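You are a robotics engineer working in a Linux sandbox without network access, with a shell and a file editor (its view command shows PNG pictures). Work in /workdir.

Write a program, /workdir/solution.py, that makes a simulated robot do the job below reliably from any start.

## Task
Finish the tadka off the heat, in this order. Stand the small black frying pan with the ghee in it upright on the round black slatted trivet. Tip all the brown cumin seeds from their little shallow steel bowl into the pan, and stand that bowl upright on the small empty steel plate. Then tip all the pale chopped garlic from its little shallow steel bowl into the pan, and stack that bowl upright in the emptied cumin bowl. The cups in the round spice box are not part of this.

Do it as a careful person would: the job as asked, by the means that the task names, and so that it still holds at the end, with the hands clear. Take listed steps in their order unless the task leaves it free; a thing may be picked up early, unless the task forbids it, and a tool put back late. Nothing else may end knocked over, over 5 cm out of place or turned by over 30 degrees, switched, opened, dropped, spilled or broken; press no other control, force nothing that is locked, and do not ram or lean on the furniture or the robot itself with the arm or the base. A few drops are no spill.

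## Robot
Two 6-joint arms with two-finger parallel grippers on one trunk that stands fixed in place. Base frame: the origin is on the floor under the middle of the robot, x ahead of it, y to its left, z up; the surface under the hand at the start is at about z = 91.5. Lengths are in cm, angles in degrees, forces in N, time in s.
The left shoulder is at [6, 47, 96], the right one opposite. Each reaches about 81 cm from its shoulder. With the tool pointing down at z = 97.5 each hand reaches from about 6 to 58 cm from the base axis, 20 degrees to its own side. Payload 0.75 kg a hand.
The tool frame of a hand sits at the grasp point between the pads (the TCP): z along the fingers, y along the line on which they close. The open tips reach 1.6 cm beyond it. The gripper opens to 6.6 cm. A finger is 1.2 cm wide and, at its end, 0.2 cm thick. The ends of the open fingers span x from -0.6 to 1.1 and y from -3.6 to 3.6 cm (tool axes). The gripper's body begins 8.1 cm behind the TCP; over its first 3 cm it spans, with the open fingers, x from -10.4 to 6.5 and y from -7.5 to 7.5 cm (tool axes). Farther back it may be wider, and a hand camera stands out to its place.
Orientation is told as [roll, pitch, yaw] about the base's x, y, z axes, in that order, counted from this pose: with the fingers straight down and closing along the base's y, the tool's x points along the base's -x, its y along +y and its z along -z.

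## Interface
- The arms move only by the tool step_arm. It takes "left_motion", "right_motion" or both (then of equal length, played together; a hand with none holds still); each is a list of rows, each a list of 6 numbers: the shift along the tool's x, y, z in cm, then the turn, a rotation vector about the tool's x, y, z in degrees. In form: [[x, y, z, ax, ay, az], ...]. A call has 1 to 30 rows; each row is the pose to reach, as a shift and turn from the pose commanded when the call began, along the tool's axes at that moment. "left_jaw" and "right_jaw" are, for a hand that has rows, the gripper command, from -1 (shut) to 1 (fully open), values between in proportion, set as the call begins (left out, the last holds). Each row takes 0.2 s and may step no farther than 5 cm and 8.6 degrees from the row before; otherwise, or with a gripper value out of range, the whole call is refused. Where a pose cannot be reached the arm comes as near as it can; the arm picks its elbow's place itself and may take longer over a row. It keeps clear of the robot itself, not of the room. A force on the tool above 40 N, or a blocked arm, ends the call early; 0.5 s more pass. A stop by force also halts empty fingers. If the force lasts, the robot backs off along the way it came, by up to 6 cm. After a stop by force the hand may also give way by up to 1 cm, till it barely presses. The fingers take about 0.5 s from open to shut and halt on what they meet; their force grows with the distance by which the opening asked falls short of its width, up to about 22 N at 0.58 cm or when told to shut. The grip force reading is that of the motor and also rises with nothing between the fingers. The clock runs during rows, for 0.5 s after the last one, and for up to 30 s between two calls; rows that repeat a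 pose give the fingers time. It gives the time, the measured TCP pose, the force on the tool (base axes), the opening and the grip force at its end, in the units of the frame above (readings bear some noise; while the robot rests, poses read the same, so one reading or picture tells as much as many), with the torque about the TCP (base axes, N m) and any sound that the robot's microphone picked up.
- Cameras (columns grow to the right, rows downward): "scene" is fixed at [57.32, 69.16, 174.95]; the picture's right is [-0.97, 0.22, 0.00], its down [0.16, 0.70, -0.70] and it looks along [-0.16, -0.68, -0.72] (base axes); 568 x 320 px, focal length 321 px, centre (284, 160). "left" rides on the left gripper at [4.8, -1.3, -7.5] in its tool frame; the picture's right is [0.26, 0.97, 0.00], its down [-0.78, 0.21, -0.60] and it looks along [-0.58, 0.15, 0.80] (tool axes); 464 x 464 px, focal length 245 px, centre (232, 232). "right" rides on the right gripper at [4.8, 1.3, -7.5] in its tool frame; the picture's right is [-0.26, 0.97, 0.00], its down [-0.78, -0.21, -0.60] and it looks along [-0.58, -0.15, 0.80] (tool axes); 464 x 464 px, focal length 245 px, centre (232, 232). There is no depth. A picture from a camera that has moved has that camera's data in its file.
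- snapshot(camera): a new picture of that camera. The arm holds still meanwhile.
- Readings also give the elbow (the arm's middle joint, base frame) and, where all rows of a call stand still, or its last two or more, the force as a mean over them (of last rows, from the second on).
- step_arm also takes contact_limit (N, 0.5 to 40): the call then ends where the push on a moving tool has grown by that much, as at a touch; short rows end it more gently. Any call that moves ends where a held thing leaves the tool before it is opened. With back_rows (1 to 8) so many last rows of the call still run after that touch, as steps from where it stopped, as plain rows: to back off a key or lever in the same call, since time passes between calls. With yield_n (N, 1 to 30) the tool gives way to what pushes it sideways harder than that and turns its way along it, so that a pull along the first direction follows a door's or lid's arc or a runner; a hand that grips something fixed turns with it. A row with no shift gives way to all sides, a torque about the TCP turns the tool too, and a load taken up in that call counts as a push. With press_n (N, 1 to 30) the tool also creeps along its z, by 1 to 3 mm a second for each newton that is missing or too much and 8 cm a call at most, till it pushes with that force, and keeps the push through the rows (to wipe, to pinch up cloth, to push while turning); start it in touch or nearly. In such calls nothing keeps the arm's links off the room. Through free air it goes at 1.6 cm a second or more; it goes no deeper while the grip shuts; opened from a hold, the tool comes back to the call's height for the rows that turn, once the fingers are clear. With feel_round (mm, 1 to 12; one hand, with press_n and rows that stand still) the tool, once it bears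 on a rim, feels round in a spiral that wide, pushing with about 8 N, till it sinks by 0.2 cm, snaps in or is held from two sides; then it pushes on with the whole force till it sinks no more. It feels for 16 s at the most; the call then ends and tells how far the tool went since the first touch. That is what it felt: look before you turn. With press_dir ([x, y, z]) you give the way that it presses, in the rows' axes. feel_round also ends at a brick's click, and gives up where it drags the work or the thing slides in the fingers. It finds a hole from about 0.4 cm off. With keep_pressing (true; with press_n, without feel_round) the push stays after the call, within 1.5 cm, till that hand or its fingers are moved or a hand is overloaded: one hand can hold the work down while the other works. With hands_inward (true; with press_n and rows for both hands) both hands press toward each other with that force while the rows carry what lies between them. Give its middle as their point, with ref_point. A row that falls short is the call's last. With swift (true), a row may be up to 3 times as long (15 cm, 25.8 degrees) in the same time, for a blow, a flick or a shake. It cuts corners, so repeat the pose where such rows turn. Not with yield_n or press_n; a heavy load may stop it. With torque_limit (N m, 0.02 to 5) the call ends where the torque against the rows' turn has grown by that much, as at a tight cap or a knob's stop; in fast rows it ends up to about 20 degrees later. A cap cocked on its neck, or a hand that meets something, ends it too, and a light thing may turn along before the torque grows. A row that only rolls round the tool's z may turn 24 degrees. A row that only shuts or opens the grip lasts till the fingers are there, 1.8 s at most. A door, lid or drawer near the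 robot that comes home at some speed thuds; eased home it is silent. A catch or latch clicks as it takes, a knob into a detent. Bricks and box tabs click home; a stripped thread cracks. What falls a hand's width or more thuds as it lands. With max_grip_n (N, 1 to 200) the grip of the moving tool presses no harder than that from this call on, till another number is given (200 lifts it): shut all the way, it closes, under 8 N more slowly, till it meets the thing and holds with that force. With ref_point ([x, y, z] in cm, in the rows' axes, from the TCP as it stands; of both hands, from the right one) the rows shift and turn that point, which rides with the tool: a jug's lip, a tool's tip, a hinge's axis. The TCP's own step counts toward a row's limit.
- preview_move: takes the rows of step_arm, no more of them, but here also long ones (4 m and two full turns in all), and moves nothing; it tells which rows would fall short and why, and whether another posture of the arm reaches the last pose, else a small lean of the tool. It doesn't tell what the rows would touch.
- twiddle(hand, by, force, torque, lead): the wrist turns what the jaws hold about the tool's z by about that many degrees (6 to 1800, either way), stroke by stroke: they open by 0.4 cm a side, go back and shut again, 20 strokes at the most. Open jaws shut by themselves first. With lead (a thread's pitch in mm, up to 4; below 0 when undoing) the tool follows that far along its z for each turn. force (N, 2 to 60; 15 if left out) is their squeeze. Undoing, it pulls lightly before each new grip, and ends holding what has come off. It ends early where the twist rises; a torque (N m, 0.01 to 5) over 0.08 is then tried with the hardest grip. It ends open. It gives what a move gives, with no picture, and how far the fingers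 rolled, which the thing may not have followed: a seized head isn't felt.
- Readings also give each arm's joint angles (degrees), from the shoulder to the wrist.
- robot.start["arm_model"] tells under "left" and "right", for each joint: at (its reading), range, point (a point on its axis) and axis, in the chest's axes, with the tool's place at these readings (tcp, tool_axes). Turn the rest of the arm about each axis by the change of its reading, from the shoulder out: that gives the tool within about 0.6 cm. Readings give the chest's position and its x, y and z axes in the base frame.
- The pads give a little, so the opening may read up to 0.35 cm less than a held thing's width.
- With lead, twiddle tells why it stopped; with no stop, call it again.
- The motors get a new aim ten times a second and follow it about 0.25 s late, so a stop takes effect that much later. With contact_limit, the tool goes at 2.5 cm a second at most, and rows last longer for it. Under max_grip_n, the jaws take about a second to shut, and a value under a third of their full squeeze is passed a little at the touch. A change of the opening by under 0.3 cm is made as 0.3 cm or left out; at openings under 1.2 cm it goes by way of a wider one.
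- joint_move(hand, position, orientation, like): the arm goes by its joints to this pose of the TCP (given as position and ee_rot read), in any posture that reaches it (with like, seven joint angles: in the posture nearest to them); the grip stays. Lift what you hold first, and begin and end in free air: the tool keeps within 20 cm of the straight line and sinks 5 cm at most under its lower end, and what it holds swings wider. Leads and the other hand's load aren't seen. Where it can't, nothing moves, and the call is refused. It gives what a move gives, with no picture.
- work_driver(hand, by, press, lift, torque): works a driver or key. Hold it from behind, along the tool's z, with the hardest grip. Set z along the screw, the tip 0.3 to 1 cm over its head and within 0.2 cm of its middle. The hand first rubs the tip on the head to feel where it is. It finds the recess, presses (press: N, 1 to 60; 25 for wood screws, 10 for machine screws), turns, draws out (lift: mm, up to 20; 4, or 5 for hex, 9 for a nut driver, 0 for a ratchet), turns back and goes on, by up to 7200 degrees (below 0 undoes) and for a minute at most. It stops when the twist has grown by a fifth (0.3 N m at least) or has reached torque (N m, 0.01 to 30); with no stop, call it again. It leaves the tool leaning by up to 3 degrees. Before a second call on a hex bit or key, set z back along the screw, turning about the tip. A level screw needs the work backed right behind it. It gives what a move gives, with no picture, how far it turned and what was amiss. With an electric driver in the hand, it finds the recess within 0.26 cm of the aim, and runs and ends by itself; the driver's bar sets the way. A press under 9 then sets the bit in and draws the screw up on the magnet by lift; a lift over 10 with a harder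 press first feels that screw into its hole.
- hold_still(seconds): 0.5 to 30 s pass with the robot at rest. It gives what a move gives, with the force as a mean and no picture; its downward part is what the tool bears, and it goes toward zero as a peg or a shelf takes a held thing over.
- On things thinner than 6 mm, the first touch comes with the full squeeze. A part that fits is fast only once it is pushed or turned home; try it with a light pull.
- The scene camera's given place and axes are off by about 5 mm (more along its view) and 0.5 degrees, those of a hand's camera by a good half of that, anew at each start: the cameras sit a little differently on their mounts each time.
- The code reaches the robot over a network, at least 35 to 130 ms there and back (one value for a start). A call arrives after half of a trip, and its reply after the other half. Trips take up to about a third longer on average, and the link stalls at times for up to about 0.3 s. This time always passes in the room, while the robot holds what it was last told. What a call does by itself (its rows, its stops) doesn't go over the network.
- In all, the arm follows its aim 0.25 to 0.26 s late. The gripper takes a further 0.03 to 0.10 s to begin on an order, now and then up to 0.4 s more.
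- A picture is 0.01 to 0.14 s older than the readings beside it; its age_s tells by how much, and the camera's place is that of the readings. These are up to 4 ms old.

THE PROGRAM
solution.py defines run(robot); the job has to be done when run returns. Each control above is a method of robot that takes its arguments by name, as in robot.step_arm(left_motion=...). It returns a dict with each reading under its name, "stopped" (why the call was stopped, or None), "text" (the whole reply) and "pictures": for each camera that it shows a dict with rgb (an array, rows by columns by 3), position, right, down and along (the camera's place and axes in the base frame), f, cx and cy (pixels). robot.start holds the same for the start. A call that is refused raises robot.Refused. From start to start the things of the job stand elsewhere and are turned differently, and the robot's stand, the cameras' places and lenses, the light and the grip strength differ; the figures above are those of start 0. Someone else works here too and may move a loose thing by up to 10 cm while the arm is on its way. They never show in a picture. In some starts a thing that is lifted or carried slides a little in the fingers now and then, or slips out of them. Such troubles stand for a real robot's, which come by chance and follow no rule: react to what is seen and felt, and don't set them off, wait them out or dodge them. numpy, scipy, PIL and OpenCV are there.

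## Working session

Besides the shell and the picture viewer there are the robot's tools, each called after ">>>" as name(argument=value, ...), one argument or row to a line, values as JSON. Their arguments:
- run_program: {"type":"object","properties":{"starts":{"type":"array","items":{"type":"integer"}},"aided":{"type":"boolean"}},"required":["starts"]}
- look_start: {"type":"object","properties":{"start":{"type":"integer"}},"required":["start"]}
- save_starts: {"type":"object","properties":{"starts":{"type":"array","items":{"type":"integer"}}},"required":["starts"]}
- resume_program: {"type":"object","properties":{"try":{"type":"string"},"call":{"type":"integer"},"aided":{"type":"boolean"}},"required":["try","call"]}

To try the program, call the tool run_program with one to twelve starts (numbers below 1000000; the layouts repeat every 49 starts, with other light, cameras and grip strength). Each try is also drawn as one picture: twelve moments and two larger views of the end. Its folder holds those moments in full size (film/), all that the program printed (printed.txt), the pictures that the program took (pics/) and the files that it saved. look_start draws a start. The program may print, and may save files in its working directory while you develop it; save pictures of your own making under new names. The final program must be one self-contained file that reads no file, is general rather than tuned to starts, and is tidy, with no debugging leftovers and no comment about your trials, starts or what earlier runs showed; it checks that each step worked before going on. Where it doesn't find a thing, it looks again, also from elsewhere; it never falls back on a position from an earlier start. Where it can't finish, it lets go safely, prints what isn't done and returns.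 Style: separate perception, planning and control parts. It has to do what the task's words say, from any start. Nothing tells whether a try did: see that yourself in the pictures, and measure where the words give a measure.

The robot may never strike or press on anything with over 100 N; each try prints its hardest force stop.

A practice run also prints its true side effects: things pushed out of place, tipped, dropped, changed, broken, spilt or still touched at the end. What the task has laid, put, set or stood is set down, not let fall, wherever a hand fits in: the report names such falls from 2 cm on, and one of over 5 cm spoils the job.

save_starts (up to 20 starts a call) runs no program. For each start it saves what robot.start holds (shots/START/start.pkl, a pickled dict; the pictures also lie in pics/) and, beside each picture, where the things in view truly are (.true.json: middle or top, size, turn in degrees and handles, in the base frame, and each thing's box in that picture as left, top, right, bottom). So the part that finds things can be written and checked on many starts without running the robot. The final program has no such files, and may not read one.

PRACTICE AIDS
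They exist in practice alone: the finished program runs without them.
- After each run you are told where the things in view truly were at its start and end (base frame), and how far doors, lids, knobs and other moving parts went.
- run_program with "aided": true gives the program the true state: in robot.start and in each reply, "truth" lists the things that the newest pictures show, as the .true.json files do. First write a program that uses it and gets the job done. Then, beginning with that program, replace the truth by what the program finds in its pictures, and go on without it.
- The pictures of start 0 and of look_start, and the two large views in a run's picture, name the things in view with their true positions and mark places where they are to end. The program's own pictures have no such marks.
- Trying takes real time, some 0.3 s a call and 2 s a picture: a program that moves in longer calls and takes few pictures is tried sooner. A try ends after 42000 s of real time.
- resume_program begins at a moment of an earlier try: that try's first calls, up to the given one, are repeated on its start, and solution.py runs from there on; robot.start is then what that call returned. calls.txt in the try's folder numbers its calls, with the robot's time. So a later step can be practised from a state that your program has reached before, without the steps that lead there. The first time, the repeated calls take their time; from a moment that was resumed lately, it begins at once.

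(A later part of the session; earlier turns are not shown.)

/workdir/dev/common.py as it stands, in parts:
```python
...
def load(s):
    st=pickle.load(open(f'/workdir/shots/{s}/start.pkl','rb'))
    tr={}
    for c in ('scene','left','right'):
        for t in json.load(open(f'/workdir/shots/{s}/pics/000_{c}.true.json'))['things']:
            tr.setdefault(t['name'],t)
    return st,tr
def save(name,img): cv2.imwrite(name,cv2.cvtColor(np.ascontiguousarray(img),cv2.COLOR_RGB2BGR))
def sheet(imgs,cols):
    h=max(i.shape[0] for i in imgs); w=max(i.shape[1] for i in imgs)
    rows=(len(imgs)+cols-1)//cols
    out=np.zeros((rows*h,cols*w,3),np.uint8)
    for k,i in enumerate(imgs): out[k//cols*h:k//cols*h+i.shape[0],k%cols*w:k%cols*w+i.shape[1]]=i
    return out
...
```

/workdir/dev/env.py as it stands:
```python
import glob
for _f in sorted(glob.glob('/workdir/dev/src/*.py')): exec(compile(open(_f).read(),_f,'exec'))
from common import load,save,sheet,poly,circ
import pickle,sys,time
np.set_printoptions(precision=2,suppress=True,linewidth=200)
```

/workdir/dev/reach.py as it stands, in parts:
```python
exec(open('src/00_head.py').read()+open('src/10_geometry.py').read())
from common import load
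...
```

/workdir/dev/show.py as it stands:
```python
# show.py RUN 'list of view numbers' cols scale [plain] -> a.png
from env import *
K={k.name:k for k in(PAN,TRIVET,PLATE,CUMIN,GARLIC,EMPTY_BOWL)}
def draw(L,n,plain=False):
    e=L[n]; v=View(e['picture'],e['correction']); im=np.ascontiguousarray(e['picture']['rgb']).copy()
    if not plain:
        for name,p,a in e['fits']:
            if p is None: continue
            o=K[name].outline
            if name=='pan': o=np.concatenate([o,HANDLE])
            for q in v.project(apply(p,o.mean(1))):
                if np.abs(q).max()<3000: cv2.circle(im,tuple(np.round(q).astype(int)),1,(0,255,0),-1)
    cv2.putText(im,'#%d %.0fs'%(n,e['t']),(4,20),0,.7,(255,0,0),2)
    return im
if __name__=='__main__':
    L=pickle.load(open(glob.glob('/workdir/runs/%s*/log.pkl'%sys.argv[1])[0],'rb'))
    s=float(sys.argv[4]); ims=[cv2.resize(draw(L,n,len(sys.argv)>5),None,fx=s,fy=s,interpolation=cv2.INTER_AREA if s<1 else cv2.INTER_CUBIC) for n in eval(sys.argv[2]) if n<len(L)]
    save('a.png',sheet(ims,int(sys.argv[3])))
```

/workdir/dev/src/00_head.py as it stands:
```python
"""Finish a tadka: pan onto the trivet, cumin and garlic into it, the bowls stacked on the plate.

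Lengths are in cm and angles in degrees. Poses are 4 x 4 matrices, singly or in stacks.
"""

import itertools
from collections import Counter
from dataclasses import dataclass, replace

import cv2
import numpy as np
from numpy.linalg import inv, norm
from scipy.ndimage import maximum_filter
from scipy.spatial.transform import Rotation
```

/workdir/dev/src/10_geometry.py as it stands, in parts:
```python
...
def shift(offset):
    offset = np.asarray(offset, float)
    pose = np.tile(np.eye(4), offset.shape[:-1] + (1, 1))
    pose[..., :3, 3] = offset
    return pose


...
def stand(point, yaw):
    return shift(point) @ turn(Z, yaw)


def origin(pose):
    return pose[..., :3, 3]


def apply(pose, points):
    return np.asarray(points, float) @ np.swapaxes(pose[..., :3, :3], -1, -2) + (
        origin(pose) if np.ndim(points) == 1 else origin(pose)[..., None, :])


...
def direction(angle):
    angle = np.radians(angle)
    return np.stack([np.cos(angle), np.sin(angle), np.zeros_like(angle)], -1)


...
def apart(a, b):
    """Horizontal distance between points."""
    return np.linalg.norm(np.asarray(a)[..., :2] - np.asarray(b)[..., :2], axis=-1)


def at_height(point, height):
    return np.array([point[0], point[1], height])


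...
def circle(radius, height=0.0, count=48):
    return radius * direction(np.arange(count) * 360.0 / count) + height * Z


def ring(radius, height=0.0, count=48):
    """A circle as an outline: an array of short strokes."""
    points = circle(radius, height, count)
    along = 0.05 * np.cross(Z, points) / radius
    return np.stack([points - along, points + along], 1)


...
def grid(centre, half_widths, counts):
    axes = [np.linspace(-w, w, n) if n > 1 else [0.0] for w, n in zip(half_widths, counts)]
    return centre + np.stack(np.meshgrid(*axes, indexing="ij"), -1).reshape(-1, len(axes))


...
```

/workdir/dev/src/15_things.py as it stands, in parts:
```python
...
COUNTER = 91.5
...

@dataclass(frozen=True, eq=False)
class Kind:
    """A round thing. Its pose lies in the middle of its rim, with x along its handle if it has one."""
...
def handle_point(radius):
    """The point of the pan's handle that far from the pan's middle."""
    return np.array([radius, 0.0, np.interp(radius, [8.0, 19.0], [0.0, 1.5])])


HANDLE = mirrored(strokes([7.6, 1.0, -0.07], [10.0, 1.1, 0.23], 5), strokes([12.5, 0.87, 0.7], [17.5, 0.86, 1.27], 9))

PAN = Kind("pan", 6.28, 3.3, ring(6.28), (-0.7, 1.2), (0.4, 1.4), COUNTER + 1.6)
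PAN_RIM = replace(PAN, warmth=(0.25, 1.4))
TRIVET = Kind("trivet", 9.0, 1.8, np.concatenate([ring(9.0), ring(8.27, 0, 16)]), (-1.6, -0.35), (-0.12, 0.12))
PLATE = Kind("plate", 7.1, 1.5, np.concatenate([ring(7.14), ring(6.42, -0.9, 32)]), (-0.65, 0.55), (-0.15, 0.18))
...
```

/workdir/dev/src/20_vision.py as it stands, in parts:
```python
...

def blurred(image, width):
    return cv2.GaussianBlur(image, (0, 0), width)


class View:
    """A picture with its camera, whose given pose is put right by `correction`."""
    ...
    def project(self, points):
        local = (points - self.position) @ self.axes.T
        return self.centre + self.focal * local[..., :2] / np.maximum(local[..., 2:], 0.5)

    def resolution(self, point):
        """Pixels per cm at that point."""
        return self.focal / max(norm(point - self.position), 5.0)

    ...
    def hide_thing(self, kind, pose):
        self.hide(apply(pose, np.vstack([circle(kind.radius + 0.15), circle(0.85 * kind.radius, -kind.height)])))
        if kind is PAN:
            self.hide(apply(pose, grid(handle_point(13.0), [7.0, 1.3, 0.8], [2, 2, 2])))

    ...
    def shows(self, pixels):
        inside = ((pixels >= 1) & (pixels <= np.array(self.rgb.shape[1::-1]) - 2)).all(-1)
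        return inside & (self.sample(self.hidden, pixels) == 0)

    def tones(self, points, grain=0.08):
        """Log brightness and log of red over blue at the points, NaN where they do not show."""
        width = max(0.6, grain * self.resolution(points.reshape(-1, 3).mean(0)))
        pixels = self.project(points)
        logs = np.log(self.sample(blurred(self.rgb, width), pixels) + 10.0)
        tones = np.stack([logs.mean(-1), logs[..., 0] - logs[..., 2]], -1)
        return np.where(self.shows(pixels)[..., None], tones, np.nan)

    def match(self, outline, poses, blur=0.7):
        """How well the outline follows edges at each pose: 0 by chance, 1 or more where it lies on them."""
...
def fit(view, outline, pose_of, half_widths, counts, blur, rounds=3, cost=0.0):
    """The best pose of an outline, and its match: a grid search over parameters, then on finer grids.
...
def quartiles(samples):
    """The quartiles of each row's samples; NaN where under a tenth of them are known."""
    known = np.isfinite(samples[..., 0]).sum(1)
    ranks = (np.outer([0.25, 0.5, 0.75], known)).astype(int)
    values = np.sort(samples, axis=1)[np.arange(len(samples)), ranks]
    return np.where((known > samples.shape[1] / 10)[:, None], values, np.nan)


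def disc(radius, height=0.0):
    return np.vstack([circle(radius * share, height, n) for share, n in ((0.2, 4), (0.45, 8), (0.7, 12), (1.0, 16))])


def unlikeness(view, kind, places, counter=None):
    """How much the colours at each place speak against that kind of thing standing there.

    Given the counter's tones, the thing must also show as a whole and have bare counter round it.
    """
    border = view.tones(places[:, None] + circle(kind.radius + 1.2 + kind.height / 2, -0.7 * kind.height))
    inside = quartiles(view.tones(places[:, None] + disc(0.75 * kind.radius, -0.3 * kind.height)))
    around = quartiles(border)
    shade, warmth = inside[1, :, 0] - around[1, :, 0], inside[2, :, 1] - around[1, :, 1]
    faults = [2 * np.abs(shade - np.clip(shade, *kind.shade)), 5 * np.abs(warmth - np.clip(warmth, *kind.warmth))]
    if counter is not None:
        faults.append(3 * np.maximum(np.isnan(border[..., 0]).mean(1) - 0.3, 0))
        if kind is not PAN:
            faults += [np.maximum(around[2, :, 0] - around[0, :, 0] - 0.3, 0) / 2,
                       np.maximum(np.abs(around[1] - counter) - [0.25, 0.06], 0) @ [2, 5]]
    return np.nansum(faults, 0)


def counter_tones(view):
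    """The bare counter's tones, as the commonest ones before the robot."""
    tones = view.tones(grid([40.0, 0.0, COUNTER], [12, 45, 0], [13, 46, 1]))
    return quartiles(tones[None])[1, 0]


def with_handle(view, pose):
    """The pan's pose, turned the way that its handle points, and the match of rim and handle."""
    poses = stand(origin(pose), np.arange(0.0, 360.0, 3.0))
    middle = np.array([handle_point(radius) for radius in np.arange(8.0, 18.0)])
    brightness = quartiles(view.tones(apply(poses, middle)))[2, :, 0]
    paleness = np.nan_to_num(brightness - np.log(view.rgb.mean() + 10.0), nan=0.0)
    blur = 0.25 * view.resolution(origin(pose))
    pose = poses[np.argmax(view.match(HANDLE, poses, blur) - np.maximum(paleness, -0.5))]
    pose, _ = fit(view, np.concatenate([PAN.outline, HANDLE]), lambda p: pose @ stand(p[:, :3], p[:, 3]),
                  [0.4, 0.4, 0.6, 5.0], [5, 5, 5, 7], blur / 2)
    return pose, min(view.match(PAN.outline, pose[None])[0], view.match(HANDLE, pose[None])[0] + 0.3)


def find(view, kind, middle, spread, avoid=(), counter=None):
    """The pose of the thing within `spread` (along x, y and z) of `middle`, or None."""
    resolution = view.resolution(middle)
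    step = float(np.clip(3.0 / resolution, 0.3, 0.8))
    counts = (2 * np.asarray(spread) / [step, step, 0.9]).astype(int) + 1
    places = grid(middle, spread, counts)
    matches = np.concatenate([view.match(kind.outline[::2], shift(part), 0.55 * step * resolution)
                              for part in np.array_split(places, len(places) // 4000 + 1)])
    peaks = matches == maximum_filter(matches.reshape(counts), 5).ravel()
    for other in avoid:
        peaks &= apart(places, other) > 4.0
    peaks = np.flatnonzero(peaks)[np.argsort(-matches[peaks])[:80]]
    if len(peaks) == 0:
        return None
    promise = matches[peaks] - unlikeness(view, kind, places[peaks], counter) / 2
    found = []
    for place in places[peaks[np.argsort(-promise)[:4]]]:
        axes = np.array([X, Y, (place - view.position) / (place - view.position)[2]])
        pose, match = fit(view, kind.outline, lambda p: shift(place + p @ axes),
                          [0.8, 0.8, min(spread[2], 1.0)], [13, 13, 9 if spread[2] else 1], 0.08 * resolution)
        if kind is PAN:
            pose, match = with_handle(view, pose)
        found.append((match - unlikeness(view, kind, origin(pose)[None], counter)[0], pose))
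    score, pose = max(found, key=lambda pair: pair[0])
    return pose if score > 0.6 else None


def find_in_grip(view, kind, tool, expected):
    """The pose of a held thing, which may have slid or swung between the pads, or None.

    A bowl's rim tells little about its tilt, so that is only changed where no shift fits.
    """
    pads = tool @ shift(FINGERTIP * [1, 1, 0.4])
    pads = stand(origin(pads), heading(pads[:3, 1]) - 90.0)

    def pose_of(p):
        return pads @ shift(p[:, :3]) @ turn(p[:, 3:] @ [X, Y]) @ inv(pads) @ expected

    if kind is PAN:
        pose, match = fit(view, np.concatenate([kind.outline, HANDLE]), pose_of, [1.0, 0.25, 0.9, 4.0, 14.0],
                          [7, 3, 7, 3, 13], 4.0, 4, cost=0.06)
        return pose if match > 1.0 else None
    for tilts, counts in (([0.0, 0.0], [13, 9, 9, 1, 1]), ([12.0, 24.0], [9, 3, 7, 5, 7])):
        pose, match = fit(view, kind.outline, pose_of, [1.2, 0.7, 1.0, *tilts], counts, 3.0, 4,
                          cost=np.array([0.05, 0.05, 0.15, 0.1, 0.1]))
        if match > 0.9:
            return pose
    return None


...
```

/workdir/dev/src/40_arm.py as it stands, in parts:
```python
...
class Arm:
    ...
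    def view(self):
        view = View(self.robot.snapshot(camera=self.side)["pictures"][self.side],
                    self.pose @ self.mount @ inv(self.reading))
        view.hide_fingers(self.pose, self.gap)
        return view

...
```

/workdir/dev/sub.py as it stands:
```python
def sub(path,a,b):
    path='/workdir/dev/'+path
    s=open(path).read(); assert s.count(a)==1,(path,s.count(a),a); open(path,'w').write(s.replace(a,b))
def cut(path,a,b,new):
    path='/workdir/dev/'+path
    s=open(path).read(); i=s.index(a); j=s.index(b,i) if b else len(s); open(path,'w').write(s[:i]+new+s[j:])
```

View /workdir/dev/a.png

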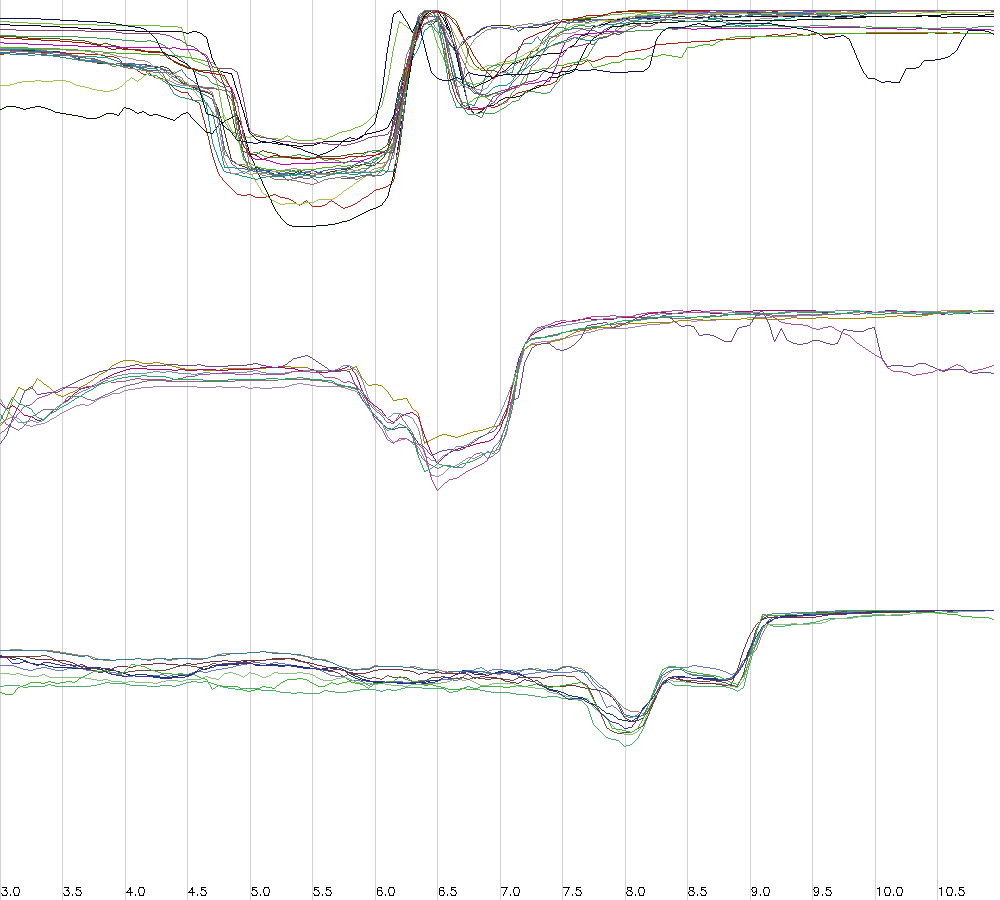

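```bash
cd /workdir/dev; cp -r src src_016; cat sub.py; python - <<'E'
from sub import *
sub('src/15_things.py','''PAN = Kind("pan", 6.28, 3.3, ring(6.28), (-0.7, 1.2), (0.4, 1.4), COUNTER + 1.6)
PAN_RIM = replace(PAN, warmth=(0.25, 1.4))
''','''PAN = Kind("pan", 6.28, 3.3, np.concatenate([ring(6.28), ring(6.62, 0, 20)]), (-0.7, 1.2), (0.4, 1.4), COUNTER + 1.6)
''')
sub('src/00_head.py','dataclass, replace','dataclass')
cut('src/20_vision.py','def unlikeness(','def counter_tones(','''def unlikeness(view, kind, places, counter=None):
    """How much the colours at each place speak against that kind of thing standing there.

    Given the counter's tones, the thing must also show as a whole and have bare counter round it.
    """
    if kind is PAN and counter is None:
        return unlike_pan_rim(view, places)
    border = view.tones(places[:, None] + circle(kind.radius + 1.2 + kind.height / 2, -0.7 * kind.height))
    inside = quartiles(view.tones(places[:, None] + disc(0.75 * kind.radius, -0.3 * kind.height)))
    around = quartiles(border)
    shade, warmth = inside[1, :, 0] - around[1, :, 0], inside[2, :, 1] - around[1, :, 1]
    faults = [2 * np.abs(shade - np.clip(shade, *kind.shade)), 5 * np.abs(warmth - np.clip(warmth, *kind.warmth))]
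    if counter is not None:
        faults.append(3 * np.maximum(np.isnan(border[..., 0]).mean(1) - 0.3, 0))
        if kind is not PAN:
            faults += [np.maximum(around[2, :, 0] - around[0, :, 0] - 0.3, 0) / 2,
                       np.maximum(np.abs(around[1] - counter) - [0.25, 0.06], 0) @ [2, 5]]
    return np.nansum(faults, 0)


def unlike_pan_rim(view, places):
    """From close by the ghee may not show, but the rim always does: a bright band round a dark wall."""
    wall, *band, outside = (view.tones(places[:, None] + circle(PAN.radius + offset), 0.03)
                            for offset in (-0.65, 0.0, 0.17, 0.35, 0.65))
    steps = [quartiles(np.max(band, 0) - side)[1, :, 0] for side in (wall, outside)]
    return np.nan_to_num(np.maximum(0.9 - steps[0], 0) + 2 * np.maximum(0.15 - steps[1], 0), nan=1.0)


''')
cut('src/20_vision.py','def with_handle(','def find_in_grip(','''def with_handle(view, pose):
    """The pan's pose, turned the way that its handle points, and the handle's match."""
    poses = stand(origin(pose), np.arange(0.0, 360.0, 3.0))
    middle = np.array([handle_point(radius) for radius in np.arange(8.0, 18.0)])
    brightness = quartiles(view.tones(apply(poses, middle)))[2, :, 0]
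    paleness = np.nan_to_num(brightness - np.log(view.rgb.mean() + 10.0), nan=0.0)
    blur = 0.25 * view.resolution(origin(pose))
    pose = poses[np.argmax(view.match(HANDLE, poses, blur) - np.maximum(paleness, -0.5))]
    pose, _ = fit(view, np.concatenate([PAN.outline, HANDLE]), lambda p: pose @ stand(p[:, :3], p[:, 3]),
                  [0.2, 0.2, 0.3, 5.0], [3, 3, 3, 9], blur / 3)
    return pose, view.match(HANDLE, pose[None])[0]


def candidates(view, kind, middle, spread, avoid, counter):
    """The few places within `spread` of `middle` where a coarse search makes the thing most likely."""
    resolution = view.resolution(middle)
    step = float(np.clip(3.0 / resolution, 0.3, 0.8))
    steps = [step, step, min(step * view.focal / resolution / kind.radius, 0.9)]
    counts = np.ceil(2 * np.asarray(spread) / steps).astype(int) + 1
    places = grid(middle, spread, counts)
    matches = np.concatenate([view.match(kind.outline[::2], shift(part), 0.55 * step * resolution)
                              for part in np.array_split(places, len(places) // 4000 + 1)])
    matches -= HEIGHT_COST * (places[:, 2] - middle[2]) ** 2
    peaks = matches == maximum_filter(matches.reshape(counts), (5, 5, 3)).ravel()
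    for other in avoid:
        peaks &= apart(places, other) > 4.0
    peaks = np.flatnonzero(peaks)[np.argsort(-matches[peaks])[:80]]
    if len(peaks) == 0:
        return []
    promise = matches[peaks] - unlikeness(view, kind, places[peaks], counter) / 2
    return places[peaks[np.argsort(-promise)[:4]]]


def find(view, kind, expected, spread, avoid=(), counter=None):
    """The thing's pose within `spread` (along x, y and z) of the expected one, or None."""
    middle, found = origin(expected), []
    for place in candidates(view, kind, middle, spread, avoid, counter):
        axes = np.array([X, Y, view.on_level(place, place[2] + 1.0) - place])
        pose, score = fit(view, kind.outline, lambda p: shift(place - middle + p @ axes) @ expected,
                          [0.8, 0.8, min(spread[2], 0.6)], [13, 13, 7 if spread[2] else 1],
                          0.08 * view.resolution(middle))
        if kind is PAN:
            turned, handle = with_handle(view, pose)
            if counter is not None:
                pose, score = turned, min(score, handle + 0.3)
            elif handle > 0.7:
                pose = turned
        score -= unlikeness(view, kind, origin(pose)[None], counter)[0]
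        if score > 0.6:
            found.append((score - HEIGHT_COST * (origin(pose)[2] - middle[2]) ** 2, pose))
    return max(found, key=lambda pair: pair[0], default=(0.0, None))[1]


''')
sub('src/20_vision.py','''    def resolution(self, point):''','''    def on_level(self, point, height):
        """The point at that height which shows where this one does."""
        ray = point - self.position
        return point + ray * (height - point[2]) / ray[2]

    def resolution(self, point):''')
sub('src/20_vision.py','''def blurred(image, width):''','''HEIGHT_COST = 0.07  # what a match loses where the thing would stand 1 cm too high or too low


def blurred(image, width):''')
E
cat > reg.py <<'E'
# regression over logged hand-camera finds: reg.py 'run glob' [kind names]
from show import *
TN={'pan':'small frying pan','trivet':'trivet','plate':'chilli plate'}
def tpl(e,name,near):
    c=[]
    for k,t in e['truth'].items():
        if k==TN.get(name) or (name not in TN and k in('cumin bowl','garlic bowl')):
            p=np.array(t['centre'])
            if name=='pan': p=p-6.65*direction(t['yaw']); p[2]+=.7
            else: p[2]+=K[name].height/2
            c.append(p)
    return min(c,key=lambda p:norm(p-near)) if c else np.zeros(3)
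ims=[];n_ok=0;t0=time.time()
for r in sorted(glob.glob('/workdir/runs/%s/log.pkl'%sys.argv[1])):
    L=pickle.load(open(r,'rb'))
    for n,e in enumerate(L):
        if 'tool' not in e: continue
        v=None; seen=set()
        for name,p,a in e['fits']:
            if v is None: v=View(e['picture'],e['correction']); v.hidden=e['hidden'].copy()
            if np.shape(a[1])==(4,4): v.hide_thing(K[name],p if p is not None else a[1]); continue
            if name in seen or (len(sys.argv)>2 and name not in sys.argv[2:]) or a[1][2]==0: continue
            seen.add(name); old=([q for m,q,b in e['fits'] if m==name and q is not None and np.shape(b[1])!=(4,4)] or [None])[0]
            exp=a[0] if np.shape(a[0])==(4,4) else shift(a[0]); t=tpl(e,name,origin(exp)); exp=shift(at_height(origin(exp),t[2] if abs(t[2]-exp[2,3])<3 else exp[2,3]))
            for sp in([2,2,1.3],[12,12,2.0]):
                q=find(v,K[name],exp,sp)
                if q is not None: break
            if q is None or old is None or norm(origin(q)-origin(old))>.6 or sp[0]>2:
                print(r.split('/')[3],'#%d'%n,name,'gap',e['gap'],'old',None if old is None else origin(old),'new',None if q is None else origin(q),'true',t,sp[0])
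                ims.append(cv2.resize(draw([dict(e,fits=[(name,q,0)])],0),None,fx=.6,fy=.6,interpolation=cv2.INTER_AREA))
            else: n_ok+=1
print('same',n_ok,'time',time.time()-t0)
if ims: save('a.png',sheet(ims[:20],5))
E
python reg.py '01[126]_*' 2>&1 | tail -45
```

```text
def sub(path,a,b):
    path='/workdir/dev/'+path
    s=open(path).read(); assert s.count(a)==1,(path,s.count(a),a); open(path,'w').write(s.replace(a,b))
def cut(path,a,b,new):
    path='/workdir/dev/'+path
    s=open(path).read(); i=s.index(a); j=s.index(b,i) if b else len(s); open(path,'w').write(s[:i]+new+s[j:])
011_start0 #27 pan gap 0.42 old [39.23  6.67 96.22] new [39.87  9.08 97.82] true [40.12  6.36 96.5 ] 12
011_start0 #30 empty bowl gap 6.55 old [ 32.22 -11.89  94.75] new [ 32.11 -11.9   93.18] true [ 31.9 -11.   93.7] 2
011_start0 #32 empty bowl gap 6.59 old [37.47 -8.99 94.6 ] new [37.46 -9.01 94.6 ] true [ 39.2 -10.7  93.7] 12
012_start1 #3 trivet gap 6.6 old [32.46 17.2  91.75] new [32.29 17.7  92.78] true [31.4 15.6 93.3] 2
012_start1 #7 pan gap 6.6 old [61.97 12.22 96.18] new [61.97 11.65 95.63] true [62.9  12.69 96.4 ] 2
012_start1 #11 trivet gap 6.6 old [31.49 15.09 93.71] new None true [31.4 15.6 93.3] 12
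012_start1 #41 garlic bowl gap 6.6 old [38.03 36.83 91.62] new [37.92 36.86 92.32] true [40.5 35.6 93.7] 2
012_start1 #42 garlic bowl gap 6.6 old [38.67 35.69 91.15] new [38.12 36.03 92.32] true [40.5 35.6 93.7] 2
012_start16 #15 trivet gap 6.56 old [29.94 11.57 93.42] new None true [30.  11.3 93.3] 12
012_start16 #35 pan gap 0.52 old [28.92  9.76 97.26] new None true [30.28 11.48 96.5 ] 12
012_start16 #46 empty bowl gap 6.6 old [44.1  -9.24 95.12] new [43.53 -9.51 96.27] true [43.6 -9.5 95.8] 2
012_start19 #17 trivet gap 6.59 old [49.39  7.3  92.06] new None true [48.5  7.4 93.3] 12
012_start19 #39 empty bowl gap 6.57 old [ 48.14 -10.62  93.3 ] new [ 47.73 -10.92  94.14] true [ 47.9 -11.   94.1] 2
012_start19 #56 empty bowl gap 6.59 old [ 47.81 -11.15  95.9 ] new [ 48.05 -10.85  95.19] true [ 47.8 -10.9  95.8] 2
012_start4 #14 trivet gap 6.55 old [42.68 16.61 93.16] new None true [42.4 16.3 93.3] 12
012_start4 #25 pan gap 0.43 old [41.6  18.83 95.61] new [42.42 18.05 96.75] true [41.92 16.73 96.5 ] 2
012_start4 #52 empty bowl gap 6.59 old [ 43.26 -16.28  95.3 ] new [ 43.42 -16.01  94.72] true [ 42.8 -16.1  95.8] 2
016_start1 #3 trivet gap 6.6 old [32.46 17.18 91.78] new [32.31 17.69 92.78] true [31.4 15.6 93.3] 2
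016_start1 #6 pan gap 6.6 old [61.79 12.16 95.72] new [61.88 11.71 95.1 ] true [62.9  12.69 96.4 ] 2
016_start1 #7 pan gap 6.6 old [61.96 12.29 96.92] new [62.03 11.67 96.25] true [62.9  12.69 96.4 ] 2
016_start1 #9 pan gap 6.6 old [61.81 12.17 95.62] new [61.89 11.7  94.98] true [62.9  12.69 96.4 ] 2
016_start1 #14 trivet gap 6.6 old [31.35 14.8  93.42] new None true [31.5 15.4 93.3] 12
016_start1 #25 pan gap 0.6 old None new [34.79 14.48 96.64] true [32.93 15.31 96.5 ] 2
016_start1 #32 pan gap 0.4 old None new [34.86 14.57 96.56] true [32.93 15.31 96.5 ] 2
016_start1 #39 pan gap 0.56 old None new [34.9  14.48 96.45] true [32.93 15.31 96.5 ] 2
016_start1 #46 pan gap 0.54 old None new [34.97 14.49 96.48] true [32.93 15.31 96.5 ] 2
016_start19 #10 pan gap 6.59 old [72.73 18.38 96.57] new [73.02 17.98 96.05] true [73.4 18.4 96.4] 2
016_start19 #13 trivet gap 1.92 old None new None true [48.4  7.5 93.3] 12
016_start19 #18 pan gap 6.59 old [73.78 18.96 96.4 ] new [74.05 18.66 95.95] true [73.32 18.32 96.4 ] 2
016_start19 #23 trivet gap 6.59 old [49.5   7.22 93.53] new None true [48.5  7.5 93.3] 12
016_start23 #12 trivet gap 6.56 old [34.17 11.15 93.61] new None true [34.5 11.  93.3] 12
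016_start23 #18 pan gap 0.46 old [34.16 12.37 93.86] new None true [34.41 11.2  96.5 ] 12
016_start23 #20 plate gap 0.32 old [ 28.61 -12.68  90.83] new [ 27.87 -13.13  93.63] true [ 28.   -13.5   93.05] 2
016_start23 #29 pan gap 0.51 old [34.   11.48 96.44] new None true [27.  27.7 94.7] 12
016_start26 #10 pan gap 6.59 old [66.73 12.43 96.66] new [66.92 12.   96.1 ] true [67.9  12.69 96.4 ] 2
016_start26 #12 pan gap 6.59 old [67.02 12.27 96.34] new [67.36 11.98 95.91] true [67.9  12.69 96.4 ] 2
016_start26 #18 trivet gap 6.59 old [39.43 14.3  93.27] new None true [39.3 13.9 93.3] 12
016_start34 #11 pan gap 6.61 old [28.76 -2.61 96.84] new [28.46 -2.82 96.27] true [28.48 -2.02 96.5 ] 2
016_start34 #11 trivet gap 6.61 old [28.49 -2.82 93.27] new None true [28.6 -2.  93.3] 12
016_start34 #17 pan gap 0.46 old [26.02 -4.29 99.27] new [28.69 -1.85 96.33] true [28.48 -2.02 96.5 ] 2
016_start34 #18 pan gap 0.46 old [25.25 -3.96 98.72] new [28.74 -1.75 96.25] true [28.48 -2.02 96.5 ] 2
016_start4 #13 trivet gap 1.52 old [43.32 16.59 92.62] new [42.91 16.57 93.31] true [42.4 16.3 93.3] 2
016_start4 #14 trivet gap 6.59 old [42.55 17.1  91.89] new None true [42.6 16.4 93.3] 12
016_start4 #30 empty bowl gap 6.55 old [33.66  0.93 93.83] new [33.67  0.93 93.82] true [33.1  1.2 93.7] 12
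same 304 time 41.776262044906616
```

```bash
cd /workdir/dev; cat > one.py <<'E'
from show import *
def LL(r): return pickle.load(open(glob.glob('/workdir/runs/%s/log.pkl'%r)[0],'rb'))
def prep(r,n,name):
    e=LL(r)[n]; v=View(e['picture'],e['correction']); v.hidden=e['hidden'].copy(); exp=None
    for m,p,a in e['fits']:
        if np.shape(a[1])==(4,4): v.hide_thing(K[m],p if p is not None else a[1])
        elif m==name and exp is None: exp=a[0] if np.shape(a[0])==(4,4) else shift(a[0])
    return e,v,exp
def pic(e,v,name,q):
    im=draw([dict(e,fits=[(name,q,0)])],0); im[v.hidden>0]=im[v.hidden>0]*np.array([1,.6,.6]); return im
E
python - <<'E'
from one import *
ims=[]
for r,n,name in(('012_start16',35,'pan'),('016_start23',18,'pan'),('011_start0',27,'pan'),('016_start1',25,'pan'),('016_start1',7,'pan'),('016_start19',13,'trivet')):
    e,v,exp=prep(r,n,name); k=K[name]; exp[2,3]=96.5 if k is PAN else 93.3
    print(r,n,origin(exp)); best_=None
    for place in candidates(v,k,origin(exp),[2,2,1.3],(),None):
        axes = np.array([X, Y, v.on_level(place, place[2] + 1.0) - place])
        p,s=fit(v,k.outline,lambda p: shift(place+p@axes),[.8,.8,.6],[13,13,7],.08*v.resolution(place))
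        print('  ',place,origin(p),'%.2f'%s,unlikeness(v,k,origin(p)[None]),'seen %.2f'%v.shows(v.project(apply(p,k.outline[:,0]))).mean())
        if best_ is None: best_=p
    ims.append(pic(e,v,name,best_))
save('a.png',sheet(ims,3))
E
```

```text
012_start16 35 [30.46 11.59 96.5 ]
   [29.89 13.02 96.5 ] [30.45 12.95 96.1 ] 0.76 [0.93] seen 0.34
   [31.04 10.16 95.85] [31.05 10.23 95.85] 0.81 [0.81] seen 0.38
   [32.18 12.16 95.85] [32.15 12.06 95.2 ] 0.85 [0.97] seen 0.37
   [29.89  9.87 96.5 ] [29.95  9.83 96.28] 0.83 [1.04] seen 0.49
016_start23 18 [34.25 11.22 96.5 ]
   [34.53 13.22 96.5 ] [34.81 13.49 95.58] 0.70 [0.] seen 0.32
   [33.39 10.65 95.85] [33.75 10.67 96.  ] 0.73 [0.97] seen 0.35
   [32.25 11.79 95.85] [33.01 12.13 95.02] 0.76 [0.98] seen 0.56
   [35.67 12.36 96.5 ] [34.35 12.46 96.95] 0.53 [0.] seen 0.18
011_start0 27 [41.1   5.51 96.5 ]
   [39.39  6.93 96.5 ] [39.24  6.67 96.22] 0.72 [1.06] seen 0.65
   [42.53  6.93 96.5 ] [42.    7.01 96.95] 0.43 [1.13] seen 0.74
   [42.53  5.22 96.5 ] [41.25  5.89 97.42] 0.37 [1.15] seen 0.74
016_start1 25 [32.83 14.67 96.5 ]
   [34.54 14.38 96.76] [34.79 14.48 96.64] 1.37 [0.] seen 0.59
   [33.11 12.95 96.24] [33.59 12.43 96.46] 0.74 [1.] seen 0.44
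   [31.11 12.67 96.76] [32.11 13.18 97.59] 0.52 [0.77] seen 0.56
016_start1 7 [61.79 12.16 96.5 ]
   [62.07 11.59 96.07] [61.99 11.65 96.24] 0.99 [0.2] seen 1.00
   [63.22 13.59 96.07] [62.8  13.5  95.29] 0.61 [0.93] seen 0.96
   [61.22 14.16 96.07] [60.91 13.31 95.32] 0.52 [0.96] seen 1.00
016_start19 13 [48.72  7.56 93.3 ]
   [50.43  5.56 93.56] [50.62  5.31 92.96] 0.49 [0.] seen 0.23
   [49.29  6.98 93.56] [49.27  6.96 93.48] 0.60 [0.] seen 0.25
   [50.72  8.98 93.04] [50.58  8.53 93.04] 0.49 [0.] seen 0.23
   [50.43  6.7  93.56] [50.25  7.7  93.91] 0.50 [0.] seen 0.22
```

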